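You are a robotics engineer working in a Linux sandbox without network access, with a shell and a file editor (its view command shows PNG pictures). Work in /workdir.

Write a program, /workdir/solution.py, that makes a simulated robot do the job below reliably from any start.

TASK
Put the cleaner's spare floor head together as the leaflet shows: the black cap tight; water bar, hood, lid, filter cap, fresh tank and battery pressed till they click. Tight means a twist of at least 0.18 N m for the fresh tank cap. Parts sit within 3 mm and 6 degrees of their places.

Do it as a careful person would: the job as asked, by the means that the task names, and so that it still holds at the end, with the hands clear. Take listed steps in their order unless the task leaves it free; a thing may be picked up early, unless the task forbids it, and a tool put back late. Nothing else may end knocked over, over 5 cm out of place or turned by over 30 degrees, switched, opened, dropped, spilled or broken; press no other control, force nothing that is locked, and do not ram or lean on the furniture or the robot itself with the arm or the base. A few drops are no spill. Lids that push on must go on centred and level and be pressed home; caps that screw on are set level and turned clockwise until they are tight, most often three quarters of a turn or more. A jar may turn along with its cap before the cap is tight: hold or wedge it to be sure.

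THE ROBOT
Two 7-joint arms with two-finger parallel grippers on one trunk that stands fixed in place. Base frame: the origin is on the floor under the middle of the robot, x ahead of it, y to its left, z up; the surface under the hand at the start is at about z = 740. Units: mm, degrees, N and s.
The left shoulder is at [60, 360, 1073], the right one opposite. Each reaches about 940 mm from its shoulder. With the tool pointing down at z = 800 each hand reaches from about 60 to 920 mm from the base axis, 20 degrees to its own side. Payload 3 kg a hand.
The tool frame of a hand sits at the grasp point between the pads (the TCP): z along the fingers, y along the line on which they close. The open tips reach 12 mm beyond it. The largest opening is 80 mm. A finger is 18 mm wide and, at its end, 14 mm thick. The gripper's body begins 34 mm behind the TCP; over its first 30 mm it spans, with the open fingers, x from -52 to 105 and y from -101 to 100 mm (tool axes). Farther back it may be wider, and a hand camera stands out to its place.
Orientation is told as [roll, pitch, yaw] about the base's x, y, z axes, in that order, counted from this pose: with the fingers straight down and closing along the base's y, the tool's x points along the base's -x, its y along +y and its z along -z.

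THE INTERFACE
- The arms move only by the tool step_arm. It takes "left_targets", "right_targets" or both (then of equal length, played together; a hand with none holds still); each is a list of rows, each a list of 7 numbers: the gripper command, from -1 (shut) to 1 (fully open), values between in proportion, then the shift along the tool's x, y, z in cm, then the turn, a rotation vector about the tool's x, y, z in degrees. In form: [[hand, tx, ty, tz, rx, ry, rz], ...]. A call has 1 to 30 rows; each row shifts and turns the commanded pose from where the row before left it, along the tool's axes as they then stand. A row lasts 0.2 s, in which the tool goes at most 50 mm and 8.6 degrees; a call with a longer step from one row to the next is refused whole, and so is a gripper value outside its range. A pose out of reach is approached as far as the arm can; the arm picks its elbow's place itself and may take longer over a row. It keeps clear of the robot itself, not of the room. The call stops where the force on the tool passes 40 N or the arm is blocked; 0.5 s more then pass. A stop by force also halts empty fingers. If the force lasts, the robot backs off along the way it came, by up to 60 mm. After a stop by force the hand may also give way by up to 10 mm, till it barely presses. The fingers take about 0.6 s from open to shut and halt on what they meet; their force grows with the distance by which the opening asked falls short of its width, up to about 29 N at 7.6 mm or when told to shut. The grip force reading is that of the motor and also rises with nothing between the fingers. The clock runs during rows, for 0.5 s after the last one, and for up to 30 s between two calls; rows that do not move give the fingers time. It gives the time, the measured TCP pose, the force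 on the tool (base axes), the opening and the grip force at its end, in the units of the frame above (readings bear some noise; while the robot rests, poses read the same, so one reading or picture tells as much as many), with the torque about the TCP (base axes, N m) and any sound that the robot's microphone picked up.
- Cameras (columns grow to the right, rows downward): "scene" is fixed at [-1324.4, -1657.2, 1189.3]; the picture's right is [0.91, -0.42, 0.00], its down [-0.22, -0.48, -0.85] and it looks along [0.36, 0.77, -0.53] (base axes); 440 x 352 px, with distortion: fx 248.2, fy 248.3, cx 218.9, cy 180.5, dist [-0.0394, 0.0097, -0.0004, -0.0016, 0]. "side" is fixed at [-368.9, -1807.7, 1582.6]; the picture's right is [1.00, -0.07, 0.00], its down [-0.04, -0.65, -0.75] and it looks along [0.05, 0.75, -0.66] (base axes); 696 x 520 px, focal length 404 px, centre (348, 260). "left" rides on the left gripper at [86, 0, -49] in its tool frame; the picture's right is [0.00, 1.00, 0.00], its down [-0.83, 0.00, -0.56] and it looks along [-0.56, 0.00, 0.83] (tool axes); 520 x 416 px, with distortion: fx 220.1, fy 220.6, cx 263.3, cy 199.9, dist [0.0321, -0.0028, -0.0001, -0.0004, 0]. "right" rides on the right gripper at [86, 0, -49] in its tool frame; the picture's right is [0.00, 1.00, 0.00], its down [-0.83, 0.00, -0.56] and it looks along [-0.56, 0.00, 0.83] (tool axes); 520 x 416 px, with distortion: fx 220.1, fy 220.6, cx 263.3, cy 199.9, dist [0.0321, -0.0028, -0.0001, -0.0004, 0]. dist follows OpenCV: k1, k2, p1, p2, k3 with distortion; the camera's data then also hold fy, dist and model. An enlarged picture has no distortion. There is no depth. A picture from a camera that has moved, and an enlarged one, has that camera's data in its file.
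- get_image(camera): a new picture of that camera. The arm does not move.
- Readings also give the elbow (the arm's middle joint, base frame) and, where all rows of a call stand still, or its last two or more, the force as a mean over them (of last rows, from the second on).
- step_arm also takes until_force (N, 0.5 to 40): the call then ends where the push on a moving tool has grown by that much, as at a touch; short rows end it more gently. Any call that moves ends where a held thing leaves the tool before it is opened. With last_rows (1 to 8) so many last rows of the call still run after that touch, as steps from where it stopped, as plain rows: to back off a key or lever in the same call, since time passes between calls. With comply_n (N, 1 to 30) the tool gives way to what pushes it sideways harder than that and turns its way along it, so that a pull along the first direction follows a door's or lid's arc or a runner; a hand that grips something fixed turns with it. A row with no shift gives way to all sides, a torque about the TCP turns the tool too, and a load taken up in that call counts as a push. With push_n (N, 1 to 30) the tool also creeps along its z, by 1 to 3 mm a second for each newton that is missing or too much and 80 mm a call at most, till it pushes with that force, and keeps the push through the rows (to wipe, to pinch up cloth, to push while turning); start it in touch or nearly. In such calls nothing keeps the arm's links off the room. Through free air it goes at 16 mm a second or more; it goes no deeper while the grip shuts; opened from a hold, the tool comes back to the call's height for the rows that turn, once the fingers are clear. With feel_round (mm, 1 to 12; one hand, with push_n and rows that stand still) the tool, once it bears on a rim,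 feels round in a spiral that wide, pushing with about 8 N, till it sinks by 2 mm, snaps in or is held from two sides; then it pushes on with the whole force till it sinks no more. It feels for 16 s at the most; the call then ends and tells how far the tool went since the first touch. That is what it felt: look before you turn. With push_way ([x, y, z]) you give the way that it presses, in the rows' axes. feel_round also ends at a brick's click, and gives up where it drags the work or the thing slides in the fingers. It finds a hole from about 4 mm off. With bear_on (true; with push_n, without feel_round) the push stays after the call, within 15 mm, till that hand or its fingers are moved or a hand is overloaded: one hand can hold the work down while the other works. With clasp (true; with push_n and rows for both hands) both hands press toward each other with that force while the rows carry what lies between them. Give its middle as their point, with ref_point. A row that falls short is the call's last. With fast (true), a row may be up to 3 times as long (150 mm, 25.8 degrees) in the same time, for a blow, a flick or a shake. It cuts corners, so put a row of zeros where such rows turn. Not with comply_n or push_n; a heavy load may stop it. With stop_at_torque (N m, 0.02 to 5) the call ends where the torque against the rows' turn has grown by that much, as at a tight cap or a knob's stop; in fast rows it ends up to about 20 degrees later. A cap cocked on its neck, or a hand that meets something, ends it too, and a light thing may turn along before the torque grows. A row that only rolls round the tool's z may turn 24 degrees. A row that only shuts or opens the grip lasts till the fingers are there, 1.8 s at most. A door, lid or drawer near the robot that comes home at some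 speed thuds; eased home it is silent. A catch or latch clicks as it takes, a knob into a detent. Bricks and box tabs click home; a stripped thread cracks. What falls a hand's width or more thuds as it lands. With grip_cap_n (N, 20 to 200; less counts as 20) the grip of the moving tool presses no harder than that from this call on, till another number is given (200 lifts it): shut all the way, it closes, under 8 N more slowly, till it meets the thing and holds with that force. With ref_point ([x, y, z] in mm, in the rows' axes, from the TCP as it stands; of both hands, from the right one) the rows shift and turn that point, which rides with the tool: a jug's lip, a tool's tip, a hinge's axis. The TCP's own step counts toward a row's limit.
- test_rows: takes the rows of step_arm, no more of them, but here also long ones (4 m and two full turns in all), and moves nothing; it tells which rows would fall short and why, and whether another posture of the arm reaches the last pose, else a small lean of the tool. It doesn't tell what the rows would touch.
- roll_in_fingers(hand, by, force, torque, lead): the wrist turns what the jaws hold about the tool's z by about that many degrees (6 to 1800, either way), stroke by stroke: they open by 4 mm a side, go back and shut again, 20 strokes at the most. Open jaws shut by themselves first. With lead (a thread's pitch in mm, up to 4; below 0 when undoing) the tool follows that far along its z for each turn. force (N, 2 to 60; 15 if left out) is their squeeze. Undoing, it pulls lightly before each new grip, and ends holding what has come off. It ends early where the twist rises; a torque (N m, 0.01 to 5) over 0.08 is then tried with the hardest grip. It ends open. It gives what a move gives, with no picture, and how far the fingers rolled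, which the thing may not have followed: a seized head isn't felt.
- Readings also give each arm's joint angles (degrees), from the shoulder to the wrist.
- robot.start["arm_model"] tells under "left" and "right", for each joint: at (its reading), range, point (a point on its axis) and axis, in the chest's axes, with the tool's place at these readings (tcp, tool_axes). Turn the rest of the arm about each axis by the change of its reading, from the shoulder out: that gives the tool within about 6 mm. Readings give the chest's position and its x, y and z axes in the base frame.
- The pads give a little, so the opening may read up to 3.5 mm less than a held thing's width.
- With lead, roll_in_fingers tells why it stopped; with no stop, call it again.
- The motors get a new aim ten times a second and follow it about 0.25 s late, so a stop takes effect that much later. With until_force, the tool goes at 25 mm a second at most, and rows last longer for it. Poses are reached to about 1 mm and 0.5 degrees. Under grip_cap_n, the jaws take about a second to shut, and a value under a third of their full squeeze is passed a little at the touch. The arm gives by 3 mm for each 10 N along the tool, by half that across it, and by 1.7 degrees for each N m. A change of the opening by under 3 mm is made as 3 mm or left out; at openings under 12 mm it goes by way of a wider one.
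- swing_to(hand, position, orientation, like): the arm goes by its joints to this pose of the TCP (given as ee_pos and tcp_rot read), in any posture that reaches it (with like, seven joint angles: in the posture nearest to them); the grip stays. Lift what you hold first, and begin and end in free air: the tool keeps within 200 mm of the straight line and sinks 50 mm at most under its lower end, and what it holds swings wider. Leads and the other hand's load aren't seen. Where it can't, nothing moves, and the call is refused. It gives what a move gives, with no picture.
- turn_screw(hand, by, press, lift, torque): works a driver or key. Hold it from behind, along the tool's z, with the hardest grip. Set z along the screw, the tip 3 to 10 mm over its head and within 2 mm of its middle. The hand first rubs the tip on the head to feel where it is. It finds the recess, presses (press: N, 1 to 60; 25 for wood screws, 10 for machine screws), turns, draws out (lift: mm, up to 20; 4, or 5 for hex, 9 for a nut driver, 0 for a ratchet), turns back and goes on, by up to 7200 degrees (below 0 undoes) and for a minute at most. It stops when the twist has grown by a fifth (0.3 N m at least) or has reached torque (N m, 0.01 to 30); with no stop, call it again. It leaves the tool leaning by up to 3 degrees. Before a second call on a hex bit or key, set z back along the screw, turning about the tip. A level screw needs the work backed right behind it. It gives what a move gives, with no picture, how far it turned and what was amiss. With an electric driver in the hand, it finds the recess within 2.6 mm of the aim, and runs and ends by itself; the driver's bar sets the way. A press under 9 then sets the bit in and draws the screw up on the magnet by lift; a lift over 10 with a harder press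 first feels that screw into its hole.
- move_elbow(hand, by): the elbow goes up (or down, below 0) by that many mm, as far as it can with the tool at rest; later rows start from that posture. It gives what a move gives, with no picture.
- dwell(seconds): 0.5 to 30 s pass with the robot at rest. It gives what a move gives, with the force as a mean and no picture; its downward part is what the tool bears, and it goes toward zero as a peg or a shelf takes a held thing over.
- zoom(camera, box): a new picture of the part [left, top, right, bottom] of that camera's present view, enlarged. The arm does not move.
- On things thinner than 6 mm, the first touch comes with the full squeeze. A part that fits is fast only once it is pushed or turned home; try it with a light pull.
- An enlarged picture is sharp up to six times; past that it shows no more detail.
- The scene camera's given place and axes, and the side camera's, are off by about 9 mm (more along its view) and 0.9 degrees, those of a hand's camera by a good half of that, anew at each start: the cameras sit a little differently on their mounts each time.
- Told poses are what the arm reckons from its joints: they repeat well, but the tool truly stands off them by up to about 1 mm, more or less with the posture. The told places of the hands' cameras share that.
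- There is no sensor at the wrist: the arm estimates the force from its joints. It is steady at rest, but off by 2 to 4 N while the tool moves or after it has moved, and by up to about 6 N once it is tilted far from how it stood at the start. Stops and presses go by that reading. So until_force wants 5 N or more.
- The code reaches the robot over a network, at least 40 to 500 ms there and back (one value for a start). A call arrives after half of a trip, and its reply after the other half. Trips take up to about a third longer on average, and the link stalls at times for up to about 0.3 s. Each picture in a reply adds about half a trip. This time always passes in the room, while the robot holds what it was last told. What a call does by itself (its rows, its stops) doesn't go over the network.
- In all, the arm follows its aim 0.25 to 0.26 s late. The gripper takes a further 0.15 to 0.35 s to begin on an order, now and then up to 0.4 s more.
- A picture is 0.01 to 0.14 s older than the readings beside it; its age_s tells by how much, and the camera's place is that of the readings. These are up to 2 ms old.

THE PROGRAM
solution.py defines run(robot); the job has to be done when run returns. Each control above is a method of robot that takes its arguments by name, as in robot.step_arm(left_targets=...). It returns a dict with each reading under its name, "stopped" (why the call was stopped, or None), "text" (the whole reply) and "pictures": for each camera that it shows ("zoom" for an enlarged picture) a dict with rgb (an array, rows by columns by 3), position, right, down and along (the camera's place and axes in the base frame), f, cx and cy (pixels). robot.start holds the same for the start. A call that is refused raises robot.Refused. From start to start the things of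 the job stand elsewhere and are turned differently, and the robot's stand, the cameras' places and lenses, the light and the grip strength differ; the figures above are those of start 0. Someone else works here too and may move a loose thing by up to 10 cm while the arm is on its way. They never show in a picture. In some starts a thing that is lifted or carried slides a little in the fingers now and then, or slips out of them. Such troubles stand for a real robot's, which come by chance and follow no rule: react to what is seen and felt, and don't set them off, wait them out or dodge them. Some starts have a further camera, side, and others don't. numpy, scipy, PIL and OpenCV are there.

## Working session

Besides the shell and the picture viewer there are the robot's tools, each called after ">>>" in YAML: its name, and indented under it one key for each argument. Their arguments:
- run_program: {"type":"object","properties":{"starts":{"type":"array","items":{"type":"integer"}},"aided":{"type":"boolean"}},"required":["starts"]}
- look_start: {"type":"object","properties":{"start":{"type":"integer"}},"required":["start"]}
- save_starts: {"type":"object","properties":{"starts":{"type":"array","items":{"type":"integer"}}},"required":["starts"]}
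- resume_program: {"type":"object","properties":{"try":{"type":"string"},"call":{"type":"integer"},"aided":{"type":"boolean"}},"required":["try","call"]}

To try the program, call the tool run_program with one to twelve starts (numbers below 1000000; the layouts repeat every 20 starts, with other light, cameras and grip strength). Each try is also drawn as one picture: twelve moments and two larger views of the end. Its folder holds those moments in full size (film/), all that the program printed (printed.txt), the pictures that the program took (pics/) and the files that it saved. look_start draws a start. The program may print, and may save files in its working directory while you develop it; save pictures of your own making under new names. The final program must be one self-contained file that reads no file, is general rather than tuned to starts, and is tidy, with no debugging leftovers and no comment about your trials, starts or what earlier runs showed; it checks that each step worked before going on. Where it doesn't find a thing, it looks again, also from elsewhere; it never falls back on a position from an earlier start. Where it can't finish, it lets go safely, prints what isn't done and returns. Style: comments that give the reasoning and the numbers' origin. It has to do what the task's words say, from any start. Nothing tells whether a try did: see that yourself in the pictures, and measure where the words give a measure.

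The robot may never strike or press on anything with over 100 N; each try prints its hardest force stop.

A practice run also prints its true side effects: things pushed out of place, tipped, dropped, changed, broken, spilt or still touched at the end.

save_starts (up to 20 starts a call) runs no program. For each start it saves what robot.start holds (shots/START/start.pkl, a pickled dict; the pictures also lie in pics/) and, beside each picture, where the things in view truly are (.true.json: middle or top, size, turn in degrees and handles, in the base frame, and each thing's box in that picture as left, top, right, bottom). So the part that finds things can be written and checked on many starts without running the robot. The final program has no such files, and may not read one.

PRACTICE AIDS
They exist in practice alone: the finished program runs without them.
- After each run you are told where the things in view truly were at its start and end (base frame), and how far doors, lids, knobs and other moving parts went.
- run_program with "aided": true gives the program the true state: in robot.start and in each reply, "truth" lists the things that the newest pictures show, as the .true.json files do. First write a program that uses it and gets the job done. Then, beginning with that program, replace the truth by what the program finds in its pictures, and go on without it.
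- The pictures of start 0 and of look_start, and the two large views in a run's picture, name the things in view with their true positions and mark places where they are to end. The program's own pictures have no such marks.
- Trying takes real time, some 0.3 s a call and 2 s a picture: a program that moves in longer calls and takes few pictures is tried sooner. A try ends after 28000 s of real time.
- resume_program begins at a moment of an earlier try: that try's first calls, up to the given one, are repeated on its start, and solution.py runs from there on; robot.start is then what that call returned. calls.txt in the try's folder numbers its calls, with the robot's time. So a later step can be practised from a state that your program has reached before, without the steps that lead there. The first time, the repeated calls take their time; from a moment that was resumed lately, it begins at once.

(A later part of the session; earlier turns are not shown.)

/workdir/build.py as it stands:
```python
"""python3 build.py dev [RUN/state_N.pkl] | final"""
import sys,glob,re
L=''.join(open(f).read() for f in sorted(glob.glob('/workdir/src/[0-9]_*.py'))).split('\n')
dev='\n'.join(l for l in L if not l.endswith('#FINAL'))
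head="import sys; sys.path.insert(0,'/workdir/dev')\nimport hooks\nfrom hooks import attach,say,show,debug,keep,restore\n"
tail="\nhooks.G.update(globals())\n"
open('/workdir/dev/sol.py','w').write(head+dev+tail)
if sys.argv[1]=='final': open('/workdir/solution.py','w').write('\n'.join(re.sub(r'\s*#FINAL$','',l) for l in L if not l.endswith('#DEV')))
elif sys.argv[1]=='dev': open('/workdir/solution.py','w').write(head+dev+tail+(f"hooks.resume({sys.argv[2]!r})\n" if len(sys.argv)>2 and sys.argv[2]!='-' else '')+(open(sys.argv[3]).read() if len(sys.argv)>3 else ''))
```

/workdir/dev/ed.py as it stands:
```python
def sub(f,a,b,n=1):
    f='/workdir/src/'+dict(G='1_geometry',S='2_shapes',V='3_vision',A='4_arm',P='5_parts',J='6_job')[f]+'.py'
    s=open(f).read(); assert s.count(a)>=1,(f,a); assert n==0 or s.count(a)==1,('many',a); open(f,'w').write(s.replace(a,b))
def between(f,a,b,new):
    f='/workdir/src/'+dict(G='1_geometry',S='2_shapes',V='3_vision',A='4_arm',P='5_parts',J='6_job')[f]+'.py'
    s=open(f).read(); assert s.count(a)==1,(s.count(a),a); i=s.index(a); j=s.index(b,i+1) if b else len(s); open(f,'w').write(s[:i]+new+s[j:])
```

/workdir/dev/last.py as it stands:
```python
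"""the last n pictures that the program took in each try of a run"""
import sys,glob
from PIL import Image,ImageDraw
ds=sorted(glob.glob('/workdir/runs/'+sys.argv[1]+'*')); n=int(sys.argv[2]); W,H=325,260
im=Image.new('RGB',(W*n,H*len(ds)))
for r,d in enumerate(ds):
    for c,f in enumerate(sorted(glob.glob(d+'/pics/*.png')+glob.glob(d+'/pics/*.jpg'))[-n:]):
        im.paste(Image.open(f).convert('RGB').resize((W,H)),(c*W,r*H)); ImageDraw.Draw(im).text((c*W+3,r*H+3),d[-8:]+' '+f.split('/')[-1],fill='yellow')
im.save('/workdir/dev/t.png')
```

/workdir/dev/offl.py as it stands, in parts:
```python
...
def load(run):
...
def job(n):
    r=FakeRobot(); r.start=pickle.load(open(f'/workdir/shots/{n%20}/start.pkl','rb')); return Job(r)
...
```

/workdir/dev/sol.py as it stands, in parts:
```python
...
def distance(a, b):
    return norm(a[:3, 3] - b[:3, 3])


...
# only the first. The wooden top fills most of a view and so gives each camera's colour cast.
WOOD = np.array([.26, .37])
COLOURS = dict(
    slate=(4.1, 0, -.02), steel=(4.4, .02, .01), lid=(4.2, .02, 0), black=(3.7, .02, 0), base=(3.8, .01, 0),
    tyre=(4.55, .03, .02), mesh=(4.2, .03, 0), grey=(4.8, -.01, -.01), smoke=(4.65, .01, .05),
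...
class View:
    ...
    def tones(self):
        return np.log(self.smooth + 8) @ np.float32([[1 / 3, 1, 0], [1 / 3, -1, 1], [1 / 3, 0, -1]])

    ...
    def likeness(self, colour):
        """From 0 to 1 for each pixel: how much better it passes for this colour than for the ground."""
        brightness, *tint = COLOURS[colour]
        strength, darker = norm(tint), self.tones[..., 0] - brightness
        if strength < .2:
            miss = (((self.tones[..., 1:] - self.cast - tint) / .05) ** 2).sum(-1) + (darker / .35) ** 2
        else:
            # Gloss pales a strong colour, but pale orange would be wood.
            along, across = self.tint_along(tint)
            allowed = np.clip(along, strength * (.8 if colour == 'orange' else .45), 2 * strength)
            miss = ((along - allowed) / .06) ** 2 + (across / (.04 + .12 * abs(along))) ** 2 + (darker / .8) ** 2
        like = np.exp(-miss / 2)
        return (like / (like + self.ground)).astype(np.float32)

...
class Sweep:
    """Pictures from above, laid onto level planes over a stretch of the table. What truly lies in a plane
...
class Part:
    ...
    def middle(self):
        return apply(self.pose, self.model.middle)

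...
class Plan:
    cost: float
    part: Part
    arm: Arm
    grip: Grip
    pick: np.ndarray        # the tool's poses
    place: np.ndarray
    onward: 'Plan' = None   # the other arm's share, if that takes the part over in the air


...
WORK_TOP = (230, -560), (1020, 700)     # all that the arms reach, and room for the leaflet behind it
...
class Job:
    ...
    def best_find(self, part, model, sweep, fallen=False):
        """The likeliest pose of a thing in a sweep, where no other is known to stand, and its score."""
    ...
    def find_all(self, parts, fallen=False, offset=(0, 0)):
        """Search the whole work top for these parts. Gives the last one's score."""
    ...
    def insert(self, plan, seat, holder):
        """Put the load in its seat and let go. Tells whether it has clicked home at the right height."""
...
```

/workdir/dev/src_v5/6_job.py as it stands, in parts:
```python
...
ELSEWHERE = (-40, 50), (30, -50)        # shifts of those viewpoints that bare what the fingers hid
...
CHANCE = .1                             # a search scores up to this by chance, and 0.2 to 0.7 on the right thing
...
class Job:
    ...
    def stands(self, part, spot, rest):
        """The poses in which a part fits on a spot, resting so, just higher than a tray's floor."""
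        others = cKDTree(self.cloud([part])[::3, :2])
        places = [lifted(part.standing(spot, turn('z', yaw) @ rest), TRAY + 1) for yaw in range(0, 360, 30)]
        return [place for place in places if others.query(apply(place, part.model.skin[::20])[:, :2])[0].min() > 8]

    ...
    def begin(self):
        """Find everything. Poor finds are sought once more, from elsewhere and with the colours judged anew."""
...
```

```bash
cd /workdir && sed -n 770,917p src/6_job.py; cat dev/offl.py; nproc
```

```text
            if borne[-1] > .38 or len(borne) > 2 and min(borne[-3:]) > .26:
                self.cap_twist = borne[-1]
                arm.rise(45)
                return
        arm.grip(52)
        arm.rise(45)
        self.laid = None        # it has not found the thread, so it is set on anew
        raise Trouble('the cap does not come tight')

    # ---- the steps

    def bring(self, key, seat, holder):
        """Take a part of this kind to its seat or a move nearer to that, from wherever things now are.
        Tells whether it is already known to be home."""
        for part in self.loose(key):
            if part.pose is None:
                self.find_all([part], True, ELSEWHERE[1])
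        parts = [part for part in self.loose(key) if part.pose is not None]
        # A part that has already been brought to the chassis comes first.
        there = [part for part in parts if norm(part.middle - apply(self.chassis.pose, seat[:3, 3])) < 80]
        plans = [plan for plan in (self.plan_fitting(part, seat) for part in there or parts) if plan]
        if not plans:
            plan = next((plan for part in there or parts for plan in self.plans_to_help(part, seat) if plan), None)
            if not plan:
                if self.searches == len(ELSEWHERE):
                    raise Unfinished(f'the {KINDS[key].name} is not found where a hand can take it')
                self.find_all(self.loose(), True, ELSEWHERE[self.searches])
                self.searches += 1
                raise Trouble('no grip is found for it')
            self.pick(plan)
            if plan.onward:
                self.hand_over(plan)
                plan = plan.onward
            self.set_down(plan.arm, plan.place)
            return False
        plan, home = min(plans, key=lambda plan: plan.cost), False
        self.pick(plan)
        try:
            home = self.insert(plan, seat, holder)
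        except Dropped:
            if norm((plan.arm.pose @ plan.arm.load.pose - self.chassis.pose @ seat)[:2, 3]) > 10:
                raise
            self.let_go(plan.arm)       # it fell straight into its seat, or onto it
        self.laid = plan.arm, plan.part
        return home

    def attempt(self, key, seat, holder):
        """One go at a step. Gives the part if it ends fitted."""
        home = not self.laid and self.bring(key, seat, holder)
        if not self.laid:
            return None
        arm, part = self.laid
        if not home:
            self.see_home(arm, part, seat)
        if key == 'cap':
            self.screw_on(arm, part)
            seat[2, 3] -= THREAD
        return part

    def recover(self):
        """Make ready after some trouble: set a held part back, or look for a lost one."""
        for arm in self.arms:
            if arm.load:
                try:
                    arm.rise(5)
                    self.set_down(arm, arm.load.tool_at(arm.aim, arm.load.origin))
                except Dropped:
                    part = arm.load.part
                    self.let_go(arm)
                    self.find_again(arm, part, fallen=True)

    def close_catches(self):
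        """A catch that was heard to let go is pressed home again. Most likely it is the latest one."""
        for part in self.fitted()[::-1] * 2:
            if part.kind.latches and self.rig.clicks < self.clicks_due:
                with suppress(Trouble):
                    self.press(self.arms[0], part, part.seat)
        if self.rig.clicks < self.clicks_due:
            raise Unfinished('a catch has let go and does not take again')

    def do_step(self, key, place, inside):
        holder = next((part for part in self.parts if part.key == inside), None)
        self.clicks_due, self.failed, self.searches, self.laid = self.rig.clicks + KINDS[key].latches, [], 0, None
        reason = 'it needs too many grips'
        for _ in range(12):
            seat = pose(place)
            try:
                self.recover()
                part = self.attempt(key, seat, holder)
            except Trouble as trouble:
                part, reason = None, str(trouble)
                say('TROUBLE', key, reason[:100])  #DEV
            if part:
                part.seat, part.pose = seat, self.chassis.pose @ seat
                return
        raise Unfinished(reason)

    def begin(self):
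        """Find everything. Poor finds are sought once more, from elsewhere and with the colours judged anew."""
        self.find_all(self.parts)
        poor = [part for part in self.parts if part.score < CHANCE + .03]
        if poor:
            poor = self.parts if self.chassis in poor else poor
            for arm in self.arms:
                arm.cast = None
            for part in poor:
                part.score = 0
            self.find_all(poor, offset=ELSEWHERE[0])
        if self.chassis.score < CHANCE:
            raise Unfinished('the chassis is not found')
        self.ground = self.cloud()[::20]

    def withdraw(self):
        """Set down whatever is held, and take both hands well clear."""
        for arm in self.arms:
            if arm.load:
                with suppress(Trouble):
                    self.set_down(arm, arm.load.tool_at(arm.aim, arm.load.origin))
            if arm.load:        # then just where it is
                with suppress(Trouble):
                    arm.lower(lifted(arm.pose, TABLE + 20 - arm.pose[2, 3]))
                self.let_go(arm)
        for arm in self.arms:
            with suppress(Trouble):
                self.park(arm)


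def run(robot):
    robot = attach(robot)  #DEV
    job, done = Job(robot), 0
    done = restore(job)  #DEV
    try:
        if not done:  #DEV
          job.begin()  #DEV
        job.begin()  #FINAL
        for step in STEPS:  #FINAL
        for step in STEPS[max(done, 0):]:  #DEV
            done = max(done, 0); keep(job, done)  #DEV
            job.do_step(*step)
            job.close_catches()
            done += 1
        print(f'All parts are fitted. {job.rig.clicks} catches have clicked; the cap bore {job.cap_twist:.2f} N m.')
        say('ALL DONE', job.rig.now['time_s'], 'clicks', job.rig.clicks)  #DEV
    except (Unfinished, Trouble) as reason:
        say('GAVE UP', reason)  #DEV
        print(f'Stopped: {reason}. Not fitted: ' + ', '.join(KINDS[key].name for key, _, _ in STEPS[done:]) + '.')
    finally: robot.save()  #DEV
    job.withdraw()
import sys,time,pickle,glob,json,os; sys.path.insert(0,'/workdir/dev')
from sol import *
import hooks
def pic(f):
    j=json.load(open(f[:-3]+'json')); j['rgb']=cv2.imread(f)[:,:,::-1].copy(); return j
def load(run):
    fs=[f for f in sorted(glob.glob(f'/workdir/runs/{run}/pics/*.png')) if not os.path.basename(f).startswith('000')]
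    Z=[f for f in fs if 'zoom' in f][:6]; c=f'/workdir/dev/mounts_{run}.pkl'
    if not os.path.exists(c): pickle.dump({h:find_mount([(View(pic(f)),w) for f,w in zip(z,(20.2,80,80))]) for h,z in (('left',Z[:3]),('right',Z[3:]))},open(c,'wb'))
    M=pickle.load(open(c,'rb')); V=[]
    for f in [f for f in fs if 'zoom' not in f][:12]:
        p=pic(f); h='left' if 'left' in f else 'right'; told=pose(p['position'],Rotation.from_matrix(np.transpose([p['right'],p['down'],p['along']])).as_matrix())
        tool=told@inv(MOUNT); v=View(p,tool@M[h][0]); v.hand=h
        for b in hand_boxes(80)[:9]+[-1,1]: v.blank(apply(tool,np.clip(corners(b),[-99,-75,-45],[99,75,99])))
        V.append(v)
    for i in range(0,len(V),6):
        for W in V[i:i+4],V[i+4:i+6]:
            if W:
                c=W[0].colour_cast()
                for v in W: v.cast=c
    return V,M
class FakeRobot: pass
def job(n):
    r=FakeRobot(); r.start=pickle.load(open(f'/workdir/shots/{n%20}/start.pkl','rb')); return Job(r)
if __name__=='__main__':
    run=sys.argv[1]; k=int(sys.argv[2]); V,M=load(run); V=V[6*k:6*k+6]; print([round(m[1],2) for m in M.values()],V[0].cast,V[4].cast)
    J=job(int(run.split('start')[1])); J.survey=lambda offset=0:V; J.find_all(J.parts)
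    print(*[(p.key,p.middle.round().astype(int).tolist()) for p in J.parts if p.pose is not None])
    cv2.imwrite(f'/workdir/dev/t{k}.png',np.hstack([hooks.draw(v,[(p.model,p.pose) for p in J.parts if p.pose is not None]) for v in (V[0],V[3],V[4])]))
2
```

```bash
cd /workdir/dev && cat > e.py <<'EOF'
from ed import *
sub('P',"onward: 'Plan' = None   #","onward: object = None   #")
sub('V',"""        if strength < .2:
            miss = (((self.tones""","""        if colour == 'smoke':
            # See-through: the ground shows in it, with up to a third of the wood's tint and in full light.
            tints = self.tones[..., 1:] - self.cast - tint
            shown = np.clip(tints @ WOOD / (WOOD @ WOOD), 0, SEE)[..., None] * WOOD
            miss = (((tints - shown) / .05) ** 2).sum(-1) + ((darker - np.clip(darker, 0, BRIGHT)) / .35) ** 2
        elif strength < .2:
            miss = (((self.tones""")
sub('V',"WOOD = np.array([.26, .37])\n","WOOD = np.array([.26, .37])\nSEE, BRIGHT = .33, .3\n")
EOF
python3 e.py; cd ..; python3 build.py dev - >/dev/null; cp dev/final_v5.py solution.py; cd dev
cat > t_smoke.py <<'EOF'
import sys; sys.path.insert(0,'/workdir/dev')
from offl import *
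import sol
for arg in sys.argv[1:]:
    run,k=arg.split(':'); k=int(k); V,M=load(run); V=V[6*k:6*k+6]
    J=job(int(run.split('start')[1])); J.survey=lambda offset=0:V
    c=f'/workdir/dev/poses_{run}.pkl'
    if not os.path.exists(c):
        J.find_all(J.parts); pickle.dump([p.pose for p in J.parts],open(c,'wb'))
    for p,q in zip(J.parts,pickle.load(open(c,'rb'))): p.pose=q
    d=[p for p in J.parts if p.key=='dirty'][0]; true=d.middle
    for see,br in ((0,0),(.2,.3),(.33,.3),(.5,.3)):
        sol.SEE,sol.BRIGHT=see,br
        for v in V: v.known={}
        sw=Sweep(V,*WORK_TOP); d.pose=None; d.ruled_out=[]
        s,d.pose=J.best_find(d,d.model,sw); m=d.middle
        d.ruled_out=[m+[a,b,0] for a in range(-48,49,12) for b in range(-48,49,12)]
        s2,d.pose=J.best_find(d,d.model,sw)
        print(arg,see,br,true.round(),'best',round(s,3),m.round(),'other',round(s2,3),d.middle.round(),flush=True)
EOF
(OMP_NUM_THREADS=1 timeout 170 python3 t_smoke.py 052_start140:0 052_start140:1 > a.txt 2>&1 &) ; OMP_NUM_THREADS=1 timeout 170 python3 t_smoke.py 052_start139:0 052_start142:0 > b.txt 2>&1; sleep 1; cat a.txt b.txt
```

```text
found chassis:0.29 leaflet:0.29 hood:0.31 bar:0.60 roller:0.47 roller:0.47 basket:0.34 float:0.50 foam:0.59 comb:0.38 comb:0.33 sieve:0.35 filter_cap:0.44 fresh:0.26 battery:0.27 lid:0.33 dirty:0.21 cap:0.40 wheel:0.19 wheel:0.19
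052_start140:0 0 0 [ 783. -181.  780.] best 0.096 [ 783. -181.  780.] other 0.057 [457. 445. 782.]
052_start140:0 0.2 0.3 [ 783. -181.  780.] best 0.191 [ 783. -181.  780.] other 0.092 [456. 445. 781.]
052_start140:0 0.33 0.3 [ 783. -181.  780.] best 0.211 [ 783. -181.  780.] other 0.097 [ 444. -287.  780.]
052_start140:0 0.5 0.3 [ 783. -181.  780.] best 0.224 [ 783. -181.  780.] other 0.097 [ 444. -287.  780.]
052_start140:1 0 0 [ 783. -181.  780.] best 0.061 [464. 450. 779.] other 0.06 [ 783. -181.  781.]
052_start140:1 0.2 0.3 [ 783. -181.  780.] best 0.168 [ 783. -181.  781.] other 0.096 [464. 450. 779.]
052_start140:1 0.33 0.3 [ 783. -181.  780.] best 0.202 [ 783. -181.  781.] other 0.102 [464. 450. 779.]
052_start140:1 0.5 0.3 [ 783. -181.  780.] best 0.22 [ 783. -181.  781.] other 0.102 [464. 450. 779.]
found chassis:0.33 leaflet:0.29 hood:0.46 bar:0.43 roller:0.55 roller:0.52 basket:0.25 float:0.50 foam:0.55 comb:0.34 comb:0.28 sieve:0.37 filter_cap:0.39 fresh:0.30 battery:0.27 lid:0.34 dirty:0.31 cap:0.34 wheel:0.30 wheel:0.26
052_start139:0 0 0 [ 701. -182.  781.] best 0.297 [ 701. -182.  781.] other 0.049 [529. 320. 784.]
052_start139:0 0.2 0.3 [ 701. -182.  781.] best 0.31 [ 701. -182.  781.] other 0.073 [ 511. -364.  782.]
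052_start139:0 0.33 0.3 [ 701. -182.  781.] best 0.311 [ 701. -182.  781.] other 0.08 [ 511. -364.  782.]
052_start139:0 0.5 0.3 [ 701. -182.  781.] best 0.311 [ 701. -182.  781.] other 0.081 [ 511. -364.  782.]
found chassis:0.36 leaflet:0.33 hood:0.52 bar:0.71 roller:0.51 roller:0.49 basket:0.28 float:0.56 foam:0.70 comb:0.32 comb:0.28 sieve:0.47 filter_cap:0.56 fresh:0.35 battery:0.36 lid:0.35 dirty:0.38 cap:0.48 wheel:0.26 wheel:0.24
052_start142:0 0 0 [608. -84. 783.] best 0.358 [608. -84. 783.] other 0.094 [422. 432. 782.]
052_start142:0 0.2 0.3 [608. -84. 783.] best 0.375 [608. -84. 783.] other 0.114 [422. 432. 782.]
052_start142:0 0.33 0.3 [608. -84. 783.] best 0.375 [608. -84. 783.] other 0.124 [413. 486. 779.]
052_start142:0 0.5 0.3 [608. -84. 783.] best 0.376 [608. -84. 783.] other 0.125 [413. 486. 779.]
```

```bash
cd /workdir/dev && cat > e.py <<'EOF'
from ed import *
sub('V',"SEE, BRIGHT = .33, .3\n","")
between('V',"            # See-through: the ground shows","        elif strength < .2:","""            # The ground shows through it: wood lends it up to a third of its tint, and makes it a third brighter.
            tints = self.tones[..., 1:] - self.cast - tint
            lent = np.clip(tints @ WOOD / (WOOD @ WOOD), 0, .33)[..., None] * WOOD
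            miss = (((tints - lent) / .05) ** 2).sum(-1) + ((darker - np.clip(darker, 0, .3)) / .35) ** 2
""")
between('J','        """Find everything. Poor finds','        if self.chassis.score < CHANCE:\n            raise Unfinished','''        """Find everything. Poor finds are sought once more, from elsewhere and with the colours judged anew.
        The better of the two finds stands."""
        self.find_all(self.parts)
        poor = [part for part in self.parts if part.score < CHANCE + .03]
        if poor:
            poor = self.parts if self.chassis in poor else poor
            first = [(part, part.score, part.pose) for part in poor]
            for arm in self.arms:
                arm.cast = None
            for part in poor:
                part.score = 0
            self.find_all(poor, offset=ELSEWHERE[0])
            for part, score, place in first:
                others = [other.pose for other in poor if other is not part and other.pose is not None]
                if score > part.score and all(distance(place, other) > 15 for other in others):     # not its twin's
                    part.score, part.pose = score, place
''')
EOF
python3 e.py; cd ..; grep -n "def between" -A8 dev/ed.py; sed -n '/def likeness(self, colour)/,/return (like/p' src/3_vision.py; sed -n '/def begin/,/self.ground = self.cloud/p' src/6_job.py; python3 build.py dev - >/dev/null; python3 build.py final; awk 'length>120' solution.py; grep -c 'say(\|debug(\|#DEV\|#FINAL\|hooks' solution.py; diff dev/final_v5.py solution.py
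cat > dev/t_begin.py <<'EOF'
import sys; sys.path.insert(0,'/workdir/dev')
from offl import *
import sol
V,M=load('052_start140'); J=job(140); J.survey=lambda offset=(0,0): V[:6] if offset==(0,0) else V[6:12]
sol.CHANCE=.19   # force the second survey
J.begin()
print(*[(p.key,round(p.score,2),p.middle.round().astype(int).tolist()) for p in J.parts if p.pose is not None])
EOF
cd dev; timeout 100 python3 t_begin.py; python3 - <<'EOF'
import importlib.util
s=importlib.util.spec_from_file_location('x','/workdir/solution.py'); m=importlib.util.module_from_spec(s); s.loader.exec_module(m); print('import ok',m.run)
EOF
```

```text
4:def between(f,a,b,new):
5-    f='/workdir/src/'+dict(G='1_geometry',S='2_shapes',V='3_vision',A='4_arm',P='5_parts',J='6_job')[f]+'.py'
6-    s=open(f).read(); assert s.count(a)==1,(s.count(a),a); i=s.index(a); j=s.index(b,i+1) if b else len(s); open(f,'w').write(s[:i]+new+s[j:])
    def likeness(self, colour):
        """From 0 to 1 for each pixel: how much better it passes for this colour than for the ground."""
        brightness, *tint = COLOURS[colour]
        strength, darker = norm(tint), self.tones[..., 0] - brightness
        if colour == 'smoke':
            # The ground shows through it: wood lends it up to a third of its tint, and makes it a third brighter.
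            tints = self.tones[..., 1:] - self.cast - tint
            lent = np.clip(tints @ WOOD / (WOOD @ WOOD), 0, .33)[..., None] * WOOD
            miss = (((tints - lent) / .05) ** 2).sum(-1) + ((darker - np.clip(darker, 0, .3)) / .35) ** 2
        elif strength < .2:
            miss = (((self.tones[..., 1:] - self.cast - tint) / .05) ** 2).sum(-1) + (darker / .35) ** 2
        else:
            # Gloss pales a strong colour, but pale orange would be wood.
            along, across = self.tint_along(tint)
            allowed = np.clip(along, strength * (.8 if colour == 'orange' else .45), 2 * strength)
            miss = ((along - allowed) / .06) ** 2 + (across / (.04 + .12 * abs(along))) ** 2 + (darker / .8) ** 2
        like = np.exp(-miss / 2)
        return (like / (like + self.ground)).astype(np.float32)
    def begin(self):
        """Find everything. Poor finds are sought once more, from elsewhere and with the colours judged anew.
        The better of the two finds stands."""
        self.find_all(self.parts)
        poor = [part for part in self.parts if part.score < CHANCE + .03]
        if poor:
            poor = self.parts if self.chassis in poor else poor
            first = [(part, part.score, part.pose) for part in poor]
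            for arm in self.arms:
                arm.cast = None
            for part in poor:
                part.score = 0
            self.find_all(poor, offset=ELSEWHERE[0])
            for part, score, place in first:
                others = [other.pose for other in poor if other is not part and other.pose is not None]
                if score > part.score and all(distance(place, other) > 15 for other in others):     # not its twin's
                    part.score, part.pose = score, place
        if self.chassis.score < CHANCE:
            raise Unfinished('the chassis is not found')
        self.ground = self.cloud()[::20]
0
451c451,456
<         if strength < .2:
---
>         if colour == 'smoke':
>             # The ground shows through it: wood lends it up to a third of its tint, and makes it a third brighter.
>             tints = self.tones[..., 1:] - self.cast - tint
>             lent = np.clip(tints @ WOOD / (WOOD @ WOOD), 0, .33)[..., None] * WOOD
>             miss = (((tints - lent) / .05) ** 2).sum(-1) + ((darker - np.clip(darker, 0, .3)) / .35) ** 2
>         elif strength < .2:
1213c1218
<     onward: 'Plan' = None   # the other arm's share, if that takes the part over in the air
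---
>     onward: object = None   # the other arm's share, if that takes the part over in the air
2070c2075,2076
<         """Find everything. Poor finds are sought once more, from elsewhere and with the colours judged anew."""
---
>         """Find everything. Poor finds are sought once more, from elsewhere and with the colours judged anew.
>         The better of the two finds stands."""
2074a2081
>             first = [(part, part.score, part.pose) for part in poor]
2079a2087,2090
>             for part, score, place in first:
>                 others = [other.pose for other in poor if other is not part and other.pose is not None]
>                 if score > part.score and all(distance(place, other) > 15 for other in others):     # not its twin's
>                     part.score, part.pose = score, place
found chassis:0.29 leaflet:0.29 hood:0.31 bar:0.60 roller:0.47 roller:0.47 basket:0.34 float:0.50 foam:0.59 comb:0.38 comb:0.33 sieve:0.35 filter_cap:0.44 fresh:0.26 battery:0.27 lid:0.33 dirty:0.21 cap:0.40 wheel:0.19 wheel:0.19
found dirty:0.20 wheel:0.17 wheel:0.17
('chassis', np.float64(0.29), [528, 106, 781]) ('leaflet', np.float64(0.29), [859, 105, 873]) ('hood', np.float64(0.31), [551, 500, 765]) ('bar', np.float64(0.6), [413, -216, 756]) ('roller', np.float64(0.47), [507, 359, 767]) ('roller', np.float64(0.47), [430, 359, 767]) ('basket', np.float64(0.34), [652, -304, 778]) ('float', np.float64(0.5), [470, -184, 757]) ('foam', np.float64(0.59), [470, -118, 754]) ('comb', np.float64(0.38), [568, 362, 758]) ('comb', np.float64(0.33), [611, 361, 758]) ('sieve', np.float64(0.35), [459, -248, 755]) ('filter_cap', np.float64(0.44), [542, -120, 758]) ('fresh', np.float64(0.26), [623, -171, 770]) ('battery', np.float64(0.27), [544, -208, 768]) ('lid', np.float64(0.33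), [524, -303, 757]) ('dirty', np.float64(0.21), [783, -181, 780]) ('cap', np.float64(0.4), [674, 315, 757]) ('wheel', np.float64(0.19), [749, 373, 764]) ('wheel', np.float64(0.19), [672, 428, 766])
import ok <function run at 0x7fa8d6f7f100>
```

```bash
cd /workdir && cp solution.py dev/final_v6.py && rm -rf dev/src_v6 && cp -r src dev/src_v6
```

```text
(no output)
```

>>> run_program:
  starts: [144,145,146,147,160]

```text
start 144: the program ran to its end; ended at 1044 s after 485 calls; force stops 0; side effects: none; picture: runs/053_start144/film.png
truly, at the start (base frame, mm): floor head chassis middle [461.0, 94.0, 778.0], turned -93.0 degrees; rear wheel middle [623.0, 427.0, 766.0], turned -90.0 degrees; short roller middle [381.0, 359.0, 767.0], turned -90.0 degrees; lint comb middle [519.0, 359.0, 758.0], turned -90.0 degrees; rear wheel middle [686.0, 429.0, 762.0], turned -49.0 degrees; short roller middle [458.0, 359.0, 767.0], turned -90.0 degrees; lint comb middle [561.0, 359.0, 758.0], turned -90.0 degrees; small dirty-water tank middle [581.0, -185.0, 783.0], turned 148.0 degrees; dirt basket middle [602.0, -303.0, 777.0], turned -90.0 degrees; red float middle [420.0, -183.0, 756.0], turned -90.0 degrees; foam filter middle [420.0, -117.0, 755.0], turned -90.0 degrees; inlet sieve middle [410.0, -247.0, 755.0], turned -90.0 degrees; water bar middle [364.0, -215.0, 757.0], turned -90.0 degrees; roller hood middle [502.0, 500.0, 763.0], turned 0.0 degrees; dirty tank lid middle [474.0, -303.0, 757.0], turned -90.0 degrees; filter cap middle [492.0, -119.0, 757.0], turned -90.0 degrees
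truly, at the end (base frame, mm): floor head chassis middle [460.0, 94.0, 778.0], turned -93.0 degrees; rear wheel middle [572.0, -4.0, 763.0], turned -93.0 degrees; short roller middle [362.0, 167.0, 765.0], turned -93.0 degrees; lint comb middle [390.0, 29.0, 776.0], turned -92.0 degrees; rear wheel middle [581.0, 181.0, 763.0], turned 87.0 degrees; short roller middle [356.0, 31.0, 765.0], turned -93.0 degrees; lint comb middle [396.0, 165.0, 776.0], turned -93.0 degrees; small dirty-water tank middle [488.0, 1.0, 801.0], turned -93.0 degrees; dirt basket middle [489.0, 1.0, 799.0], turned -93.0 degrees; red float middle [488.0, 0.0, 782.0], turned -124.0 degrees; foam filter middle [489.0, 1.0, 860.0], turned -122.0 degrees; inlet sieve middle [474.0, 186.0, 846.0], turned -78.0 degrees; water bar middle [422.0, 96.0, 776.0], turned -93.0 degrees; roller hood middle [365.0, 98.0, 799.0], turned -93.0 degrees; dirty tank lid middle [488.0, 1.0, 848.0], turned -93.0 degrees; filter cap middle [488.0, 1.0, 863.0], turned -94.0 degrees
All parts are fitted. 6 catches have clicked; the cap bore 0.54 N m.

start 145: the program ran to its end; ended at 902 s after 401 calls; force stops 0; side effects: none; picture: runs/053_start145/film.png
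truly, at the start (base frame, mm): floor head chassis middle [515.0, 99.0, 778.0], turned -95.0 degrees; rear wheel middle [744.0, 478.0, 762.0], turned 114.0 degrees; short roller middle [431.0, 359.0, 767.0], turned -90.0 degrees; lint comb middle [554.0, 372.0, 758.0], turned 89.0 degrees; rear wheel middle [673.0, 373.0, 766.0], turned -90.0 degrees; short roller middle [508.0, 359.0, 767.0], turned -90.0 degrees; lint comb middle [611.0, 359.0, 758.0], turned -90.0 degrees; small dirty-water tank middle [671.0, -132.0, 783.0], turned -91.0 degrees; dirt basket middle [670.0, -310.0, 777.0], turned -91.0 degrees; red float middle [490.0, -187.0, 756.0], turned -91.0 degrees; foam filter middle [491.0, -121.0, 755.0], turned -91.0 degrees; inlet sieve middle [479.0, -251.0, 755.0], turned -91.0 degrees; water bar middle [434.0, -218.0, 757.0], turned -91.0 degrees; roller hood middle [552.0, 500.0, 763.0], turned 0.0 degrees; dirty tank lid middle [542.0, -308.0, 757.0], turned -91.0 degrees; filter cap middle [563.0, -124.0, 757.0], turned -91.0 degrees
truly, at the end (base frame, mm): floor head chassis middle [515.0, 100.0, 778.0], turned -95.0 degrees; rear wheel middle [639.0, 180.0, 763.0], turned 85.0 degrees; short roller middle [407.0, 42.0, 765.0], turned -96.0 degrees; lint comb middle [455.0, 174.0, 776.0], turned 84.0 degrees; rear wheel middle [622.0, -3.0, 763.0], turned -95.0 degrees; short roller middle [421.0, 177.0, 765.0], turned -95.0 degrees; lint comb middle [442.0, 39.0, 776.0], turned -95.0 degrees; small dirty-water tank middle [539.0, 5.0, 801.0], turned 84.0 degrees; dirt basket middle [539.0, 5.0, 799.0], turned -96.0 degrees; red float middle [539.0, 5.0, 782.0], turned -22.0 degrees; foam filter middle [539.0, 6.0, 860.0], turned -95.0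 degrees; inlet sieve middle [532.0, 189.0, 847.0], turned -51.0 degrees; water bar middle [477.0, 103.0, 776.0], turned -95.0 degrees; roller hood middle [421.0, 109.0, 799.0], turned -96.0 degrees; dirty tank lid middle [539.0, 5.0, 848.0], turned -95.0 degrees; filter cap middle [539.0, 5.0, 863.0], turned -112.0 degrees
All parts are fitted. 6 catches have clicked; the cap bore 0.65 N m.

start 146: the program ran to its end; ended at 848 s after 436 calls; force stops 0; side effects: none; picture: runs/053_start146/film.png
truly, at the start (base frame, mm): floor head chassis middle [459.0, 94.0, 778.0], turned -86.0 degrees; rear wheel middle [546.0, 395.0, 766.0], turned -5.0 degrees; short roller middle [331.0, 359.0, 767.0], turned -90.0 degrees; lint comb middle [469.0, 359.0, 758.0], turned -90.0 degrees; rear wheel middle [650.0, 450.0, 762.0], turned -150.0 degrees; short roller middle [408.0, 359.0, 767.0], turned -90.0 degrees; lint comb middle [511.0, 359.0, 758.0], turned -90.0 degrees; small dirty-water tank middle [548.0, -123.0, 783.0], turned -88.0 degrees; dirt basket middle [557.0, -301.0, 777.0], turned -88.0 degrees; red float middle [370.0, -188.0, 756.0], turned -88.0 degrees; foam filter middle [368.0, -122.0, 755.0], turned -88.0 degrees; inlet sieve middle [363.0, -253.0, 755.0], turned -88.0 degrees; water bar middle [292.0, -247.0, 755.0], turned -75.0 degrees; roller hood middle [452.0, 500.0, 763.0], turned 0.0 degrees; dirty tank lid middle [429.0, -306.0, 757.0], turned -88.0 degrees; filter cap middle [440.0, -122.0, 757.0], turned -88.0 degrees
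truly, at the end (base frame, mm): floor head chassis middle [458.0, 94.0, 778.0], turned -86.0 degrees; rear wheel middle [568.0, 194.0, 763.0], turned 93.0 degrees; lint comb middle [386.0, 157.0, 776.0], turned -86.0 degrees; rear wheel middle [581.0, 10.0, 763.0], turned -86.0 degrees; lint comb middle [396.0, 22.0, 776.0], turned -86.0 degrees; small dirty-water tank middle [497.0, 5.0, 801.0], turned -86.0 degrees; dirt basket middle [497.0, 5.0, 799.0], turned -86.0 degrees; red float middle [497.0, 6.0, 782.0], turned -132.0 degrees; foam filter middle [497.0, 5.0, 860.0], turned -107.0 degrees; inlet sieve middle [460.0, 187.0, 846.0], turned -26.0 degrees; water bar middle [420.0, 91.0, 776.0], turned -86.0 degrees; roller hood middle [363.0, 87.0, 799.0], turned -86.0 degrees; dirty tank lid middle [497.0, 5.0, 848.0], turned -86.0 degrees; filter cap middle [497.0, 5.0, 863.0], turned -98.0 degrees; small fresh-water tank middle [484.0, 188.0, 806.0], turned -86.0 degrees; fresh tank cap middle [461.0, 186.0, 847.0], turned -164.0 degrees
All parts are fitted. 6 catches have clicked; the cap bore 0.58 N m.

start 147: the program ran to its end; ended at 866 s after 425 calls; force stops 0; side effects: none; picture: runs/053_start147/film.png
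truly, at the start (base frame, mm): floor head chassis middle [429.0, 133.0, 778.0], turned -4.0 degrees; rear wheel middle [434.0, 596.0, 766.0], turned 0.0 degrees; short roller middle [502.0, 354.0, 767.0], turned 0.0 degrees; lint comb middle [502.0, 492.0, 758.0], turned 0.0 degrees; rear wheel middle [488.0, 596.0, 766.0], turned 0.0 degrees; short roller middle [502.0, 431.0, 767.0], turned 0.0 degrees; lint comb middle [645.0, 509.0, 754.0], turned -129.0 degrees; small dirty-water tank middle [577.0, -88.0, 783.0], turned -91.0 degrees; dirt basket middle [578.0, -266.0, 777.0], turned -91.0 degrees; red float middle [397.0, -144.0, 756.0], turned -91.0 degrees; foam filter middle [397.0, -78.0, 755.0], turned -91.0 degrees; water bar middle [340.0, -176.0, 757.0], turned -91.0 degrees; roller hood middle [361.0, 475.0, 763.0], turned 90.0 degrees; dirty tank lid middle [450.0, -265.0, 757.0], turned -91.0 degrees; filter cap middle [469.0, -81.0, 757.0], turned -91.0 degrees; small fresh-water tank middle [576.0, -178.0, 788.0], turned -91.0 degrees
truly, at the end (base frame, mm): floor head chassis middle [429.0, 133.0, 778.0], turned -4.0 degrees; rear wheel middle [529.0, 242.0, 763.0], turned -4.0 degrees; short roller middle [352.0, 36.0, 765.0], turned 176.0 degrees; lint comb middle [492.0, 62.0, 776.0], turned -4.0 degrees; short roller middle [489.0, 27.0, 765.0], turned -4.0 degrees; lint comb middle [356.0, 71.0, 776.0], turned 176.0 degrees; small dirty-water tank middle [523.0, 158.0, 801.0], turned 176.0 degrees; dirt basket middle [523.0, 158.0, 799.0], turned -4.0 degrees; red float middle [523.0, 158.0, 782.0], turned -49.0 degrees; foam filter middle [523.0, 159.0, 860.0], turned -75.0 degrees; water bar middle [426.0, 95.0, 776.0], turned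 -4.0 degrees; roller hood middle [422.0, 39.0, 799.0], turned -4.0 degrees; dirty tank lid middle [523.0, 158.0, 848.0], turned -4.0 degrees; filter cap middle [523.0, 158.0, 863.0], turned -63.0 degrees; small fresh-water tank middle [340.0, 172.0, 806.0], turned -4.0 degrees; fresh tank cap middle [338.0, 149.0, 847.0], turned -134.0 degrees
All parts are fitted. 6 catches have clicked; the cap bore 0.57 N m.

start 160: the program ran to its end; ended at 1069 s after 514 calls; force stops 0; side effects: none; picture: runs/053_start160/film.png
truly, at the start (base frame, mm): floor head chassis middle [528.0, 106.0, 778.0], turned -97.0 degrees; rear wheel middle [673.0, 427.0, 766.0], turned -90.0 degrees; short roller middle [431.0, 359.0, 767.0], turned -90.0 degrees; lint comb middle [569.0, 359.0, 758.0], turned -90.0 degrees; rear wheel middle [750.0, 373.0, 762.0], turned 140.0 degrees; short roller middle [508.0, 359.0, 767.0], turned -90.0 degrees; lint comb middle [611.0, 359.0, 758.0], turned -90.0 degrees; small dirty-water tank middle [782.0, -180.0, 779.0], turned -5.0 degrees; dirt basket middle [652.0, -303.0, 777.0], turned -90.0 degrees; red float middle [470.0, -183.0, 756.0], turned -90.0 degrees; foam filter middle [470.0, -117.0, 755.0], turned -90.0 degrees; inlet sieve middle [460.0, -247.0, 755.0], turned -90.0 degrees; water bar middle [414.0, -215.0, 757.0], turned -90.0 degrees; roller hood middle [552.0, 500.0, 763.0], turned 0.0 degrees; dirty tank lid middle [524.0, -303.0, 757.0], turned -90.0 degrees; filter cap middle [542.0, -119.0, 757.0], turned -90.0 degrees
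truly, at the end (base frame, mm): floor head chassis middle [528.0, 106.0, 778.0], turned -97.0 degrees; rear wheel middle [632.0, 1.0, 763.0], turned -97.0 degrees; short roller middle [419.0, 51.0, 765.0], turned -97.0 degrees; lint comb middle [470.0, 182.0, 776.0], turned -97.0 degrees; rear wheel middle [654.0, 183.0, 763.0], turned 84.0 degrees; short roller middle [435.0, 186.0, 765.0], turned -97.0 degrees; lint comb middle [453.0, 47.0, 776.0], turned -97.0 degrees; small dirty-water tank middle [549.0, 12.0, 801.0], turned 83.0 degrees; dirt basket middle [550.0, 12.0, 799.0], turned -97.0 degrees; red float middle [550.0, 13.0, 782.0], turned -139.0 degrees; foam filter middle [550.0, 12.0, 860.0], turned -125.0 degrees; inlet sieve middle [548.0, 196.0, 847.0], turned -83.0 degrees; water bar middle [490.0, 111.0, 776.0], turned -97.0 degrees; roller hood middle [434.0, 118.0, 799.0], turned -97.0 degrees; dirty tank lid middle [549.0, 12.0, 848.0], turned -97.0 degrees; filter cap middle [549.0, 12.0, 863.0], turned -157.0 degrees
All parts are fitted. 6 catches have clicked; the cap bore 0.55 N m.
```

```bash
cd /workdir && cat dev/chk.py && python3 dev/chk.py <<'EOF'
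144: c 460 94 778 -93; wheel 572 -4 763 -93; roller 362 167 765 -93; comb 390 29 776 -92; wheel 581 181 763 87; roller 356 31 765 -93; comb 396 165 776 -93; dirty 488 1 801 -93; basket 489 1 799 -93; float 488 0 782 -124; foam 489 1 860 -122; sieve 474 186 846 -78; bar 422 96 776 -93; hood 365 98 799 -93; lid 488 1 848 -93; fcap 488 1 863 -94
145: c 515 100 778 -95; wheel 639 180 763 85; roller 407 42 765 -96; comb 455 174 776 84; wheel 622 -3 763 -95; roller 421 177 765 -95; comb 442 39 776 -95; dirty 539 5 801 84; basket 539 5 799 -96; float 539 5 782 -22; foam 539 6 860 -95; sieve 532 189 847 -51; bar 477 103 776 -95; hood 421 109 799 -96; lid 539 5 848 -95; fcap 539 5 863 -112
146: c 458 94 778 -86; wheel 568 194 763 93; comb 386 157 776 -86; wheel 581 10 763 -86; comb 396 22 776 -86; dirty 497 5 801 -86; basket 497 5 799 -86; float 497 6 782 -132; foam 497 5 860 -107; sieve 460 187 846 -26; bar 420 91 776 -86; hood 363 87 799 -86; lid 497 5 848 -86; fcap 497 5 863 -98; fresh 484 188 806 -86; cap 461 186 847 -164
147: c 429 133 778 -4; wheel 529 242 763 -4; roller 352 36 765 176; comb 492 62 776 -4; roller 489 27 765 -4; comb 356 71 776 176; dirty 523 158 801 176; basket 523 158 799 -4; float 523 158 782 -49; foam 523 159 860 -75; bar 426 95 776 -4; hood 422 39 799 -4; lid 523 158 848 -4; fcap 523 158 863 -63; fresh 340 172 806 -4; cap 338 149 847 -134
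160: c 528 106 778 -97; wheel 632 1 763 -97; roller 419 51 765 -97; comb 470 182 776 -97; wheel 654 183 763 84; roller 435 186 765 -97; comb 453 47 776 -97; dirty 549 12 801 83; basket 550 12 799 -97; float 550 13 782 -139; foam 550 12 860 -125; sieve 548 196 847 -83; bar 490 111 776 -97; hood 434 118 799 -97; lid 549 12 848 -97; fcap 549 12 863 -157
EOF
python3 dev/last.py 053 5; ls runs/053_start144 runs/053_start144/film
```

```text
"""compare end states (name x y z yaw; ...) with the seats"""
import sys,numpy as np
SEAT=dict(wheel=([(92,116),(-92,116)],763,180),roller=([(68,-102),(-68,-102)],765,180),comb=([(68,-67),(-68,-67)],776,180),bar=([(0,-38)],776,180),hood=([(0,-94.3)],799,360),dirty=([(92,32)],801,180),basket=([(92,32)],799,180),float=([(92,32)],782,0),lid=([(92,32)],848,180),foam=([(92,32)],860,0),fcap=([(92,32)],863,0),fresh=([(-92,32)],806,360),sieve=([(-92,9)],847,0),cap=([(-92,9)],847.5,0),batt=([(0,14)],786,180))
for line in sys.stdin:
    if ':' not in line: continue
    n,rest=line.split(':'); T=[x.split() for x in rest.split(';')]; c=np.array(T[0][1:],float); out=[]
    for k,*v in T[1:]:
        v=np.array(v,float); z=(v[0]-c[0]+1j*(v[1]-c[1]))*np.exp(-1j*np.radians(c[3])); S,h,f=SEAT[k]
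        d=min(np.hypot(abs(z-complex(*s)),v[2]-h) for s in S); a=abs((v[3]-c[3]+f/2)%f-f/2) if f else 0; out.append((round(float(d),1),k,float(a)))
    print(n,len(out),'worst mm',max(out)[:2],'worst deg',max(o[2] for o in out))
144 15 worst mm (1.9, 'foam') worst deg 1.0
145 15 worst mm (1.9, 'sieve') worst deg 1.0
146 15 worst mm (1.7, 'float') worst deg 1.0
147 15 worst mm (2.1, 'roller') worst deg 0.0
160 15 worst mm (2.6, 'float') worst deg 1.0
runs/053_start144:
calls.txt
film
film.png
pics
printed.txt
solution.py

runs/053_start144/film:
00_0s.png
01_61s.png
02_85s.png
03_131s.png
04_192s.png
05_239s.png
06_340s.png
07_420s.png
08_578s.png
09_837s.png
10_928s.png
11_1044s.png
```

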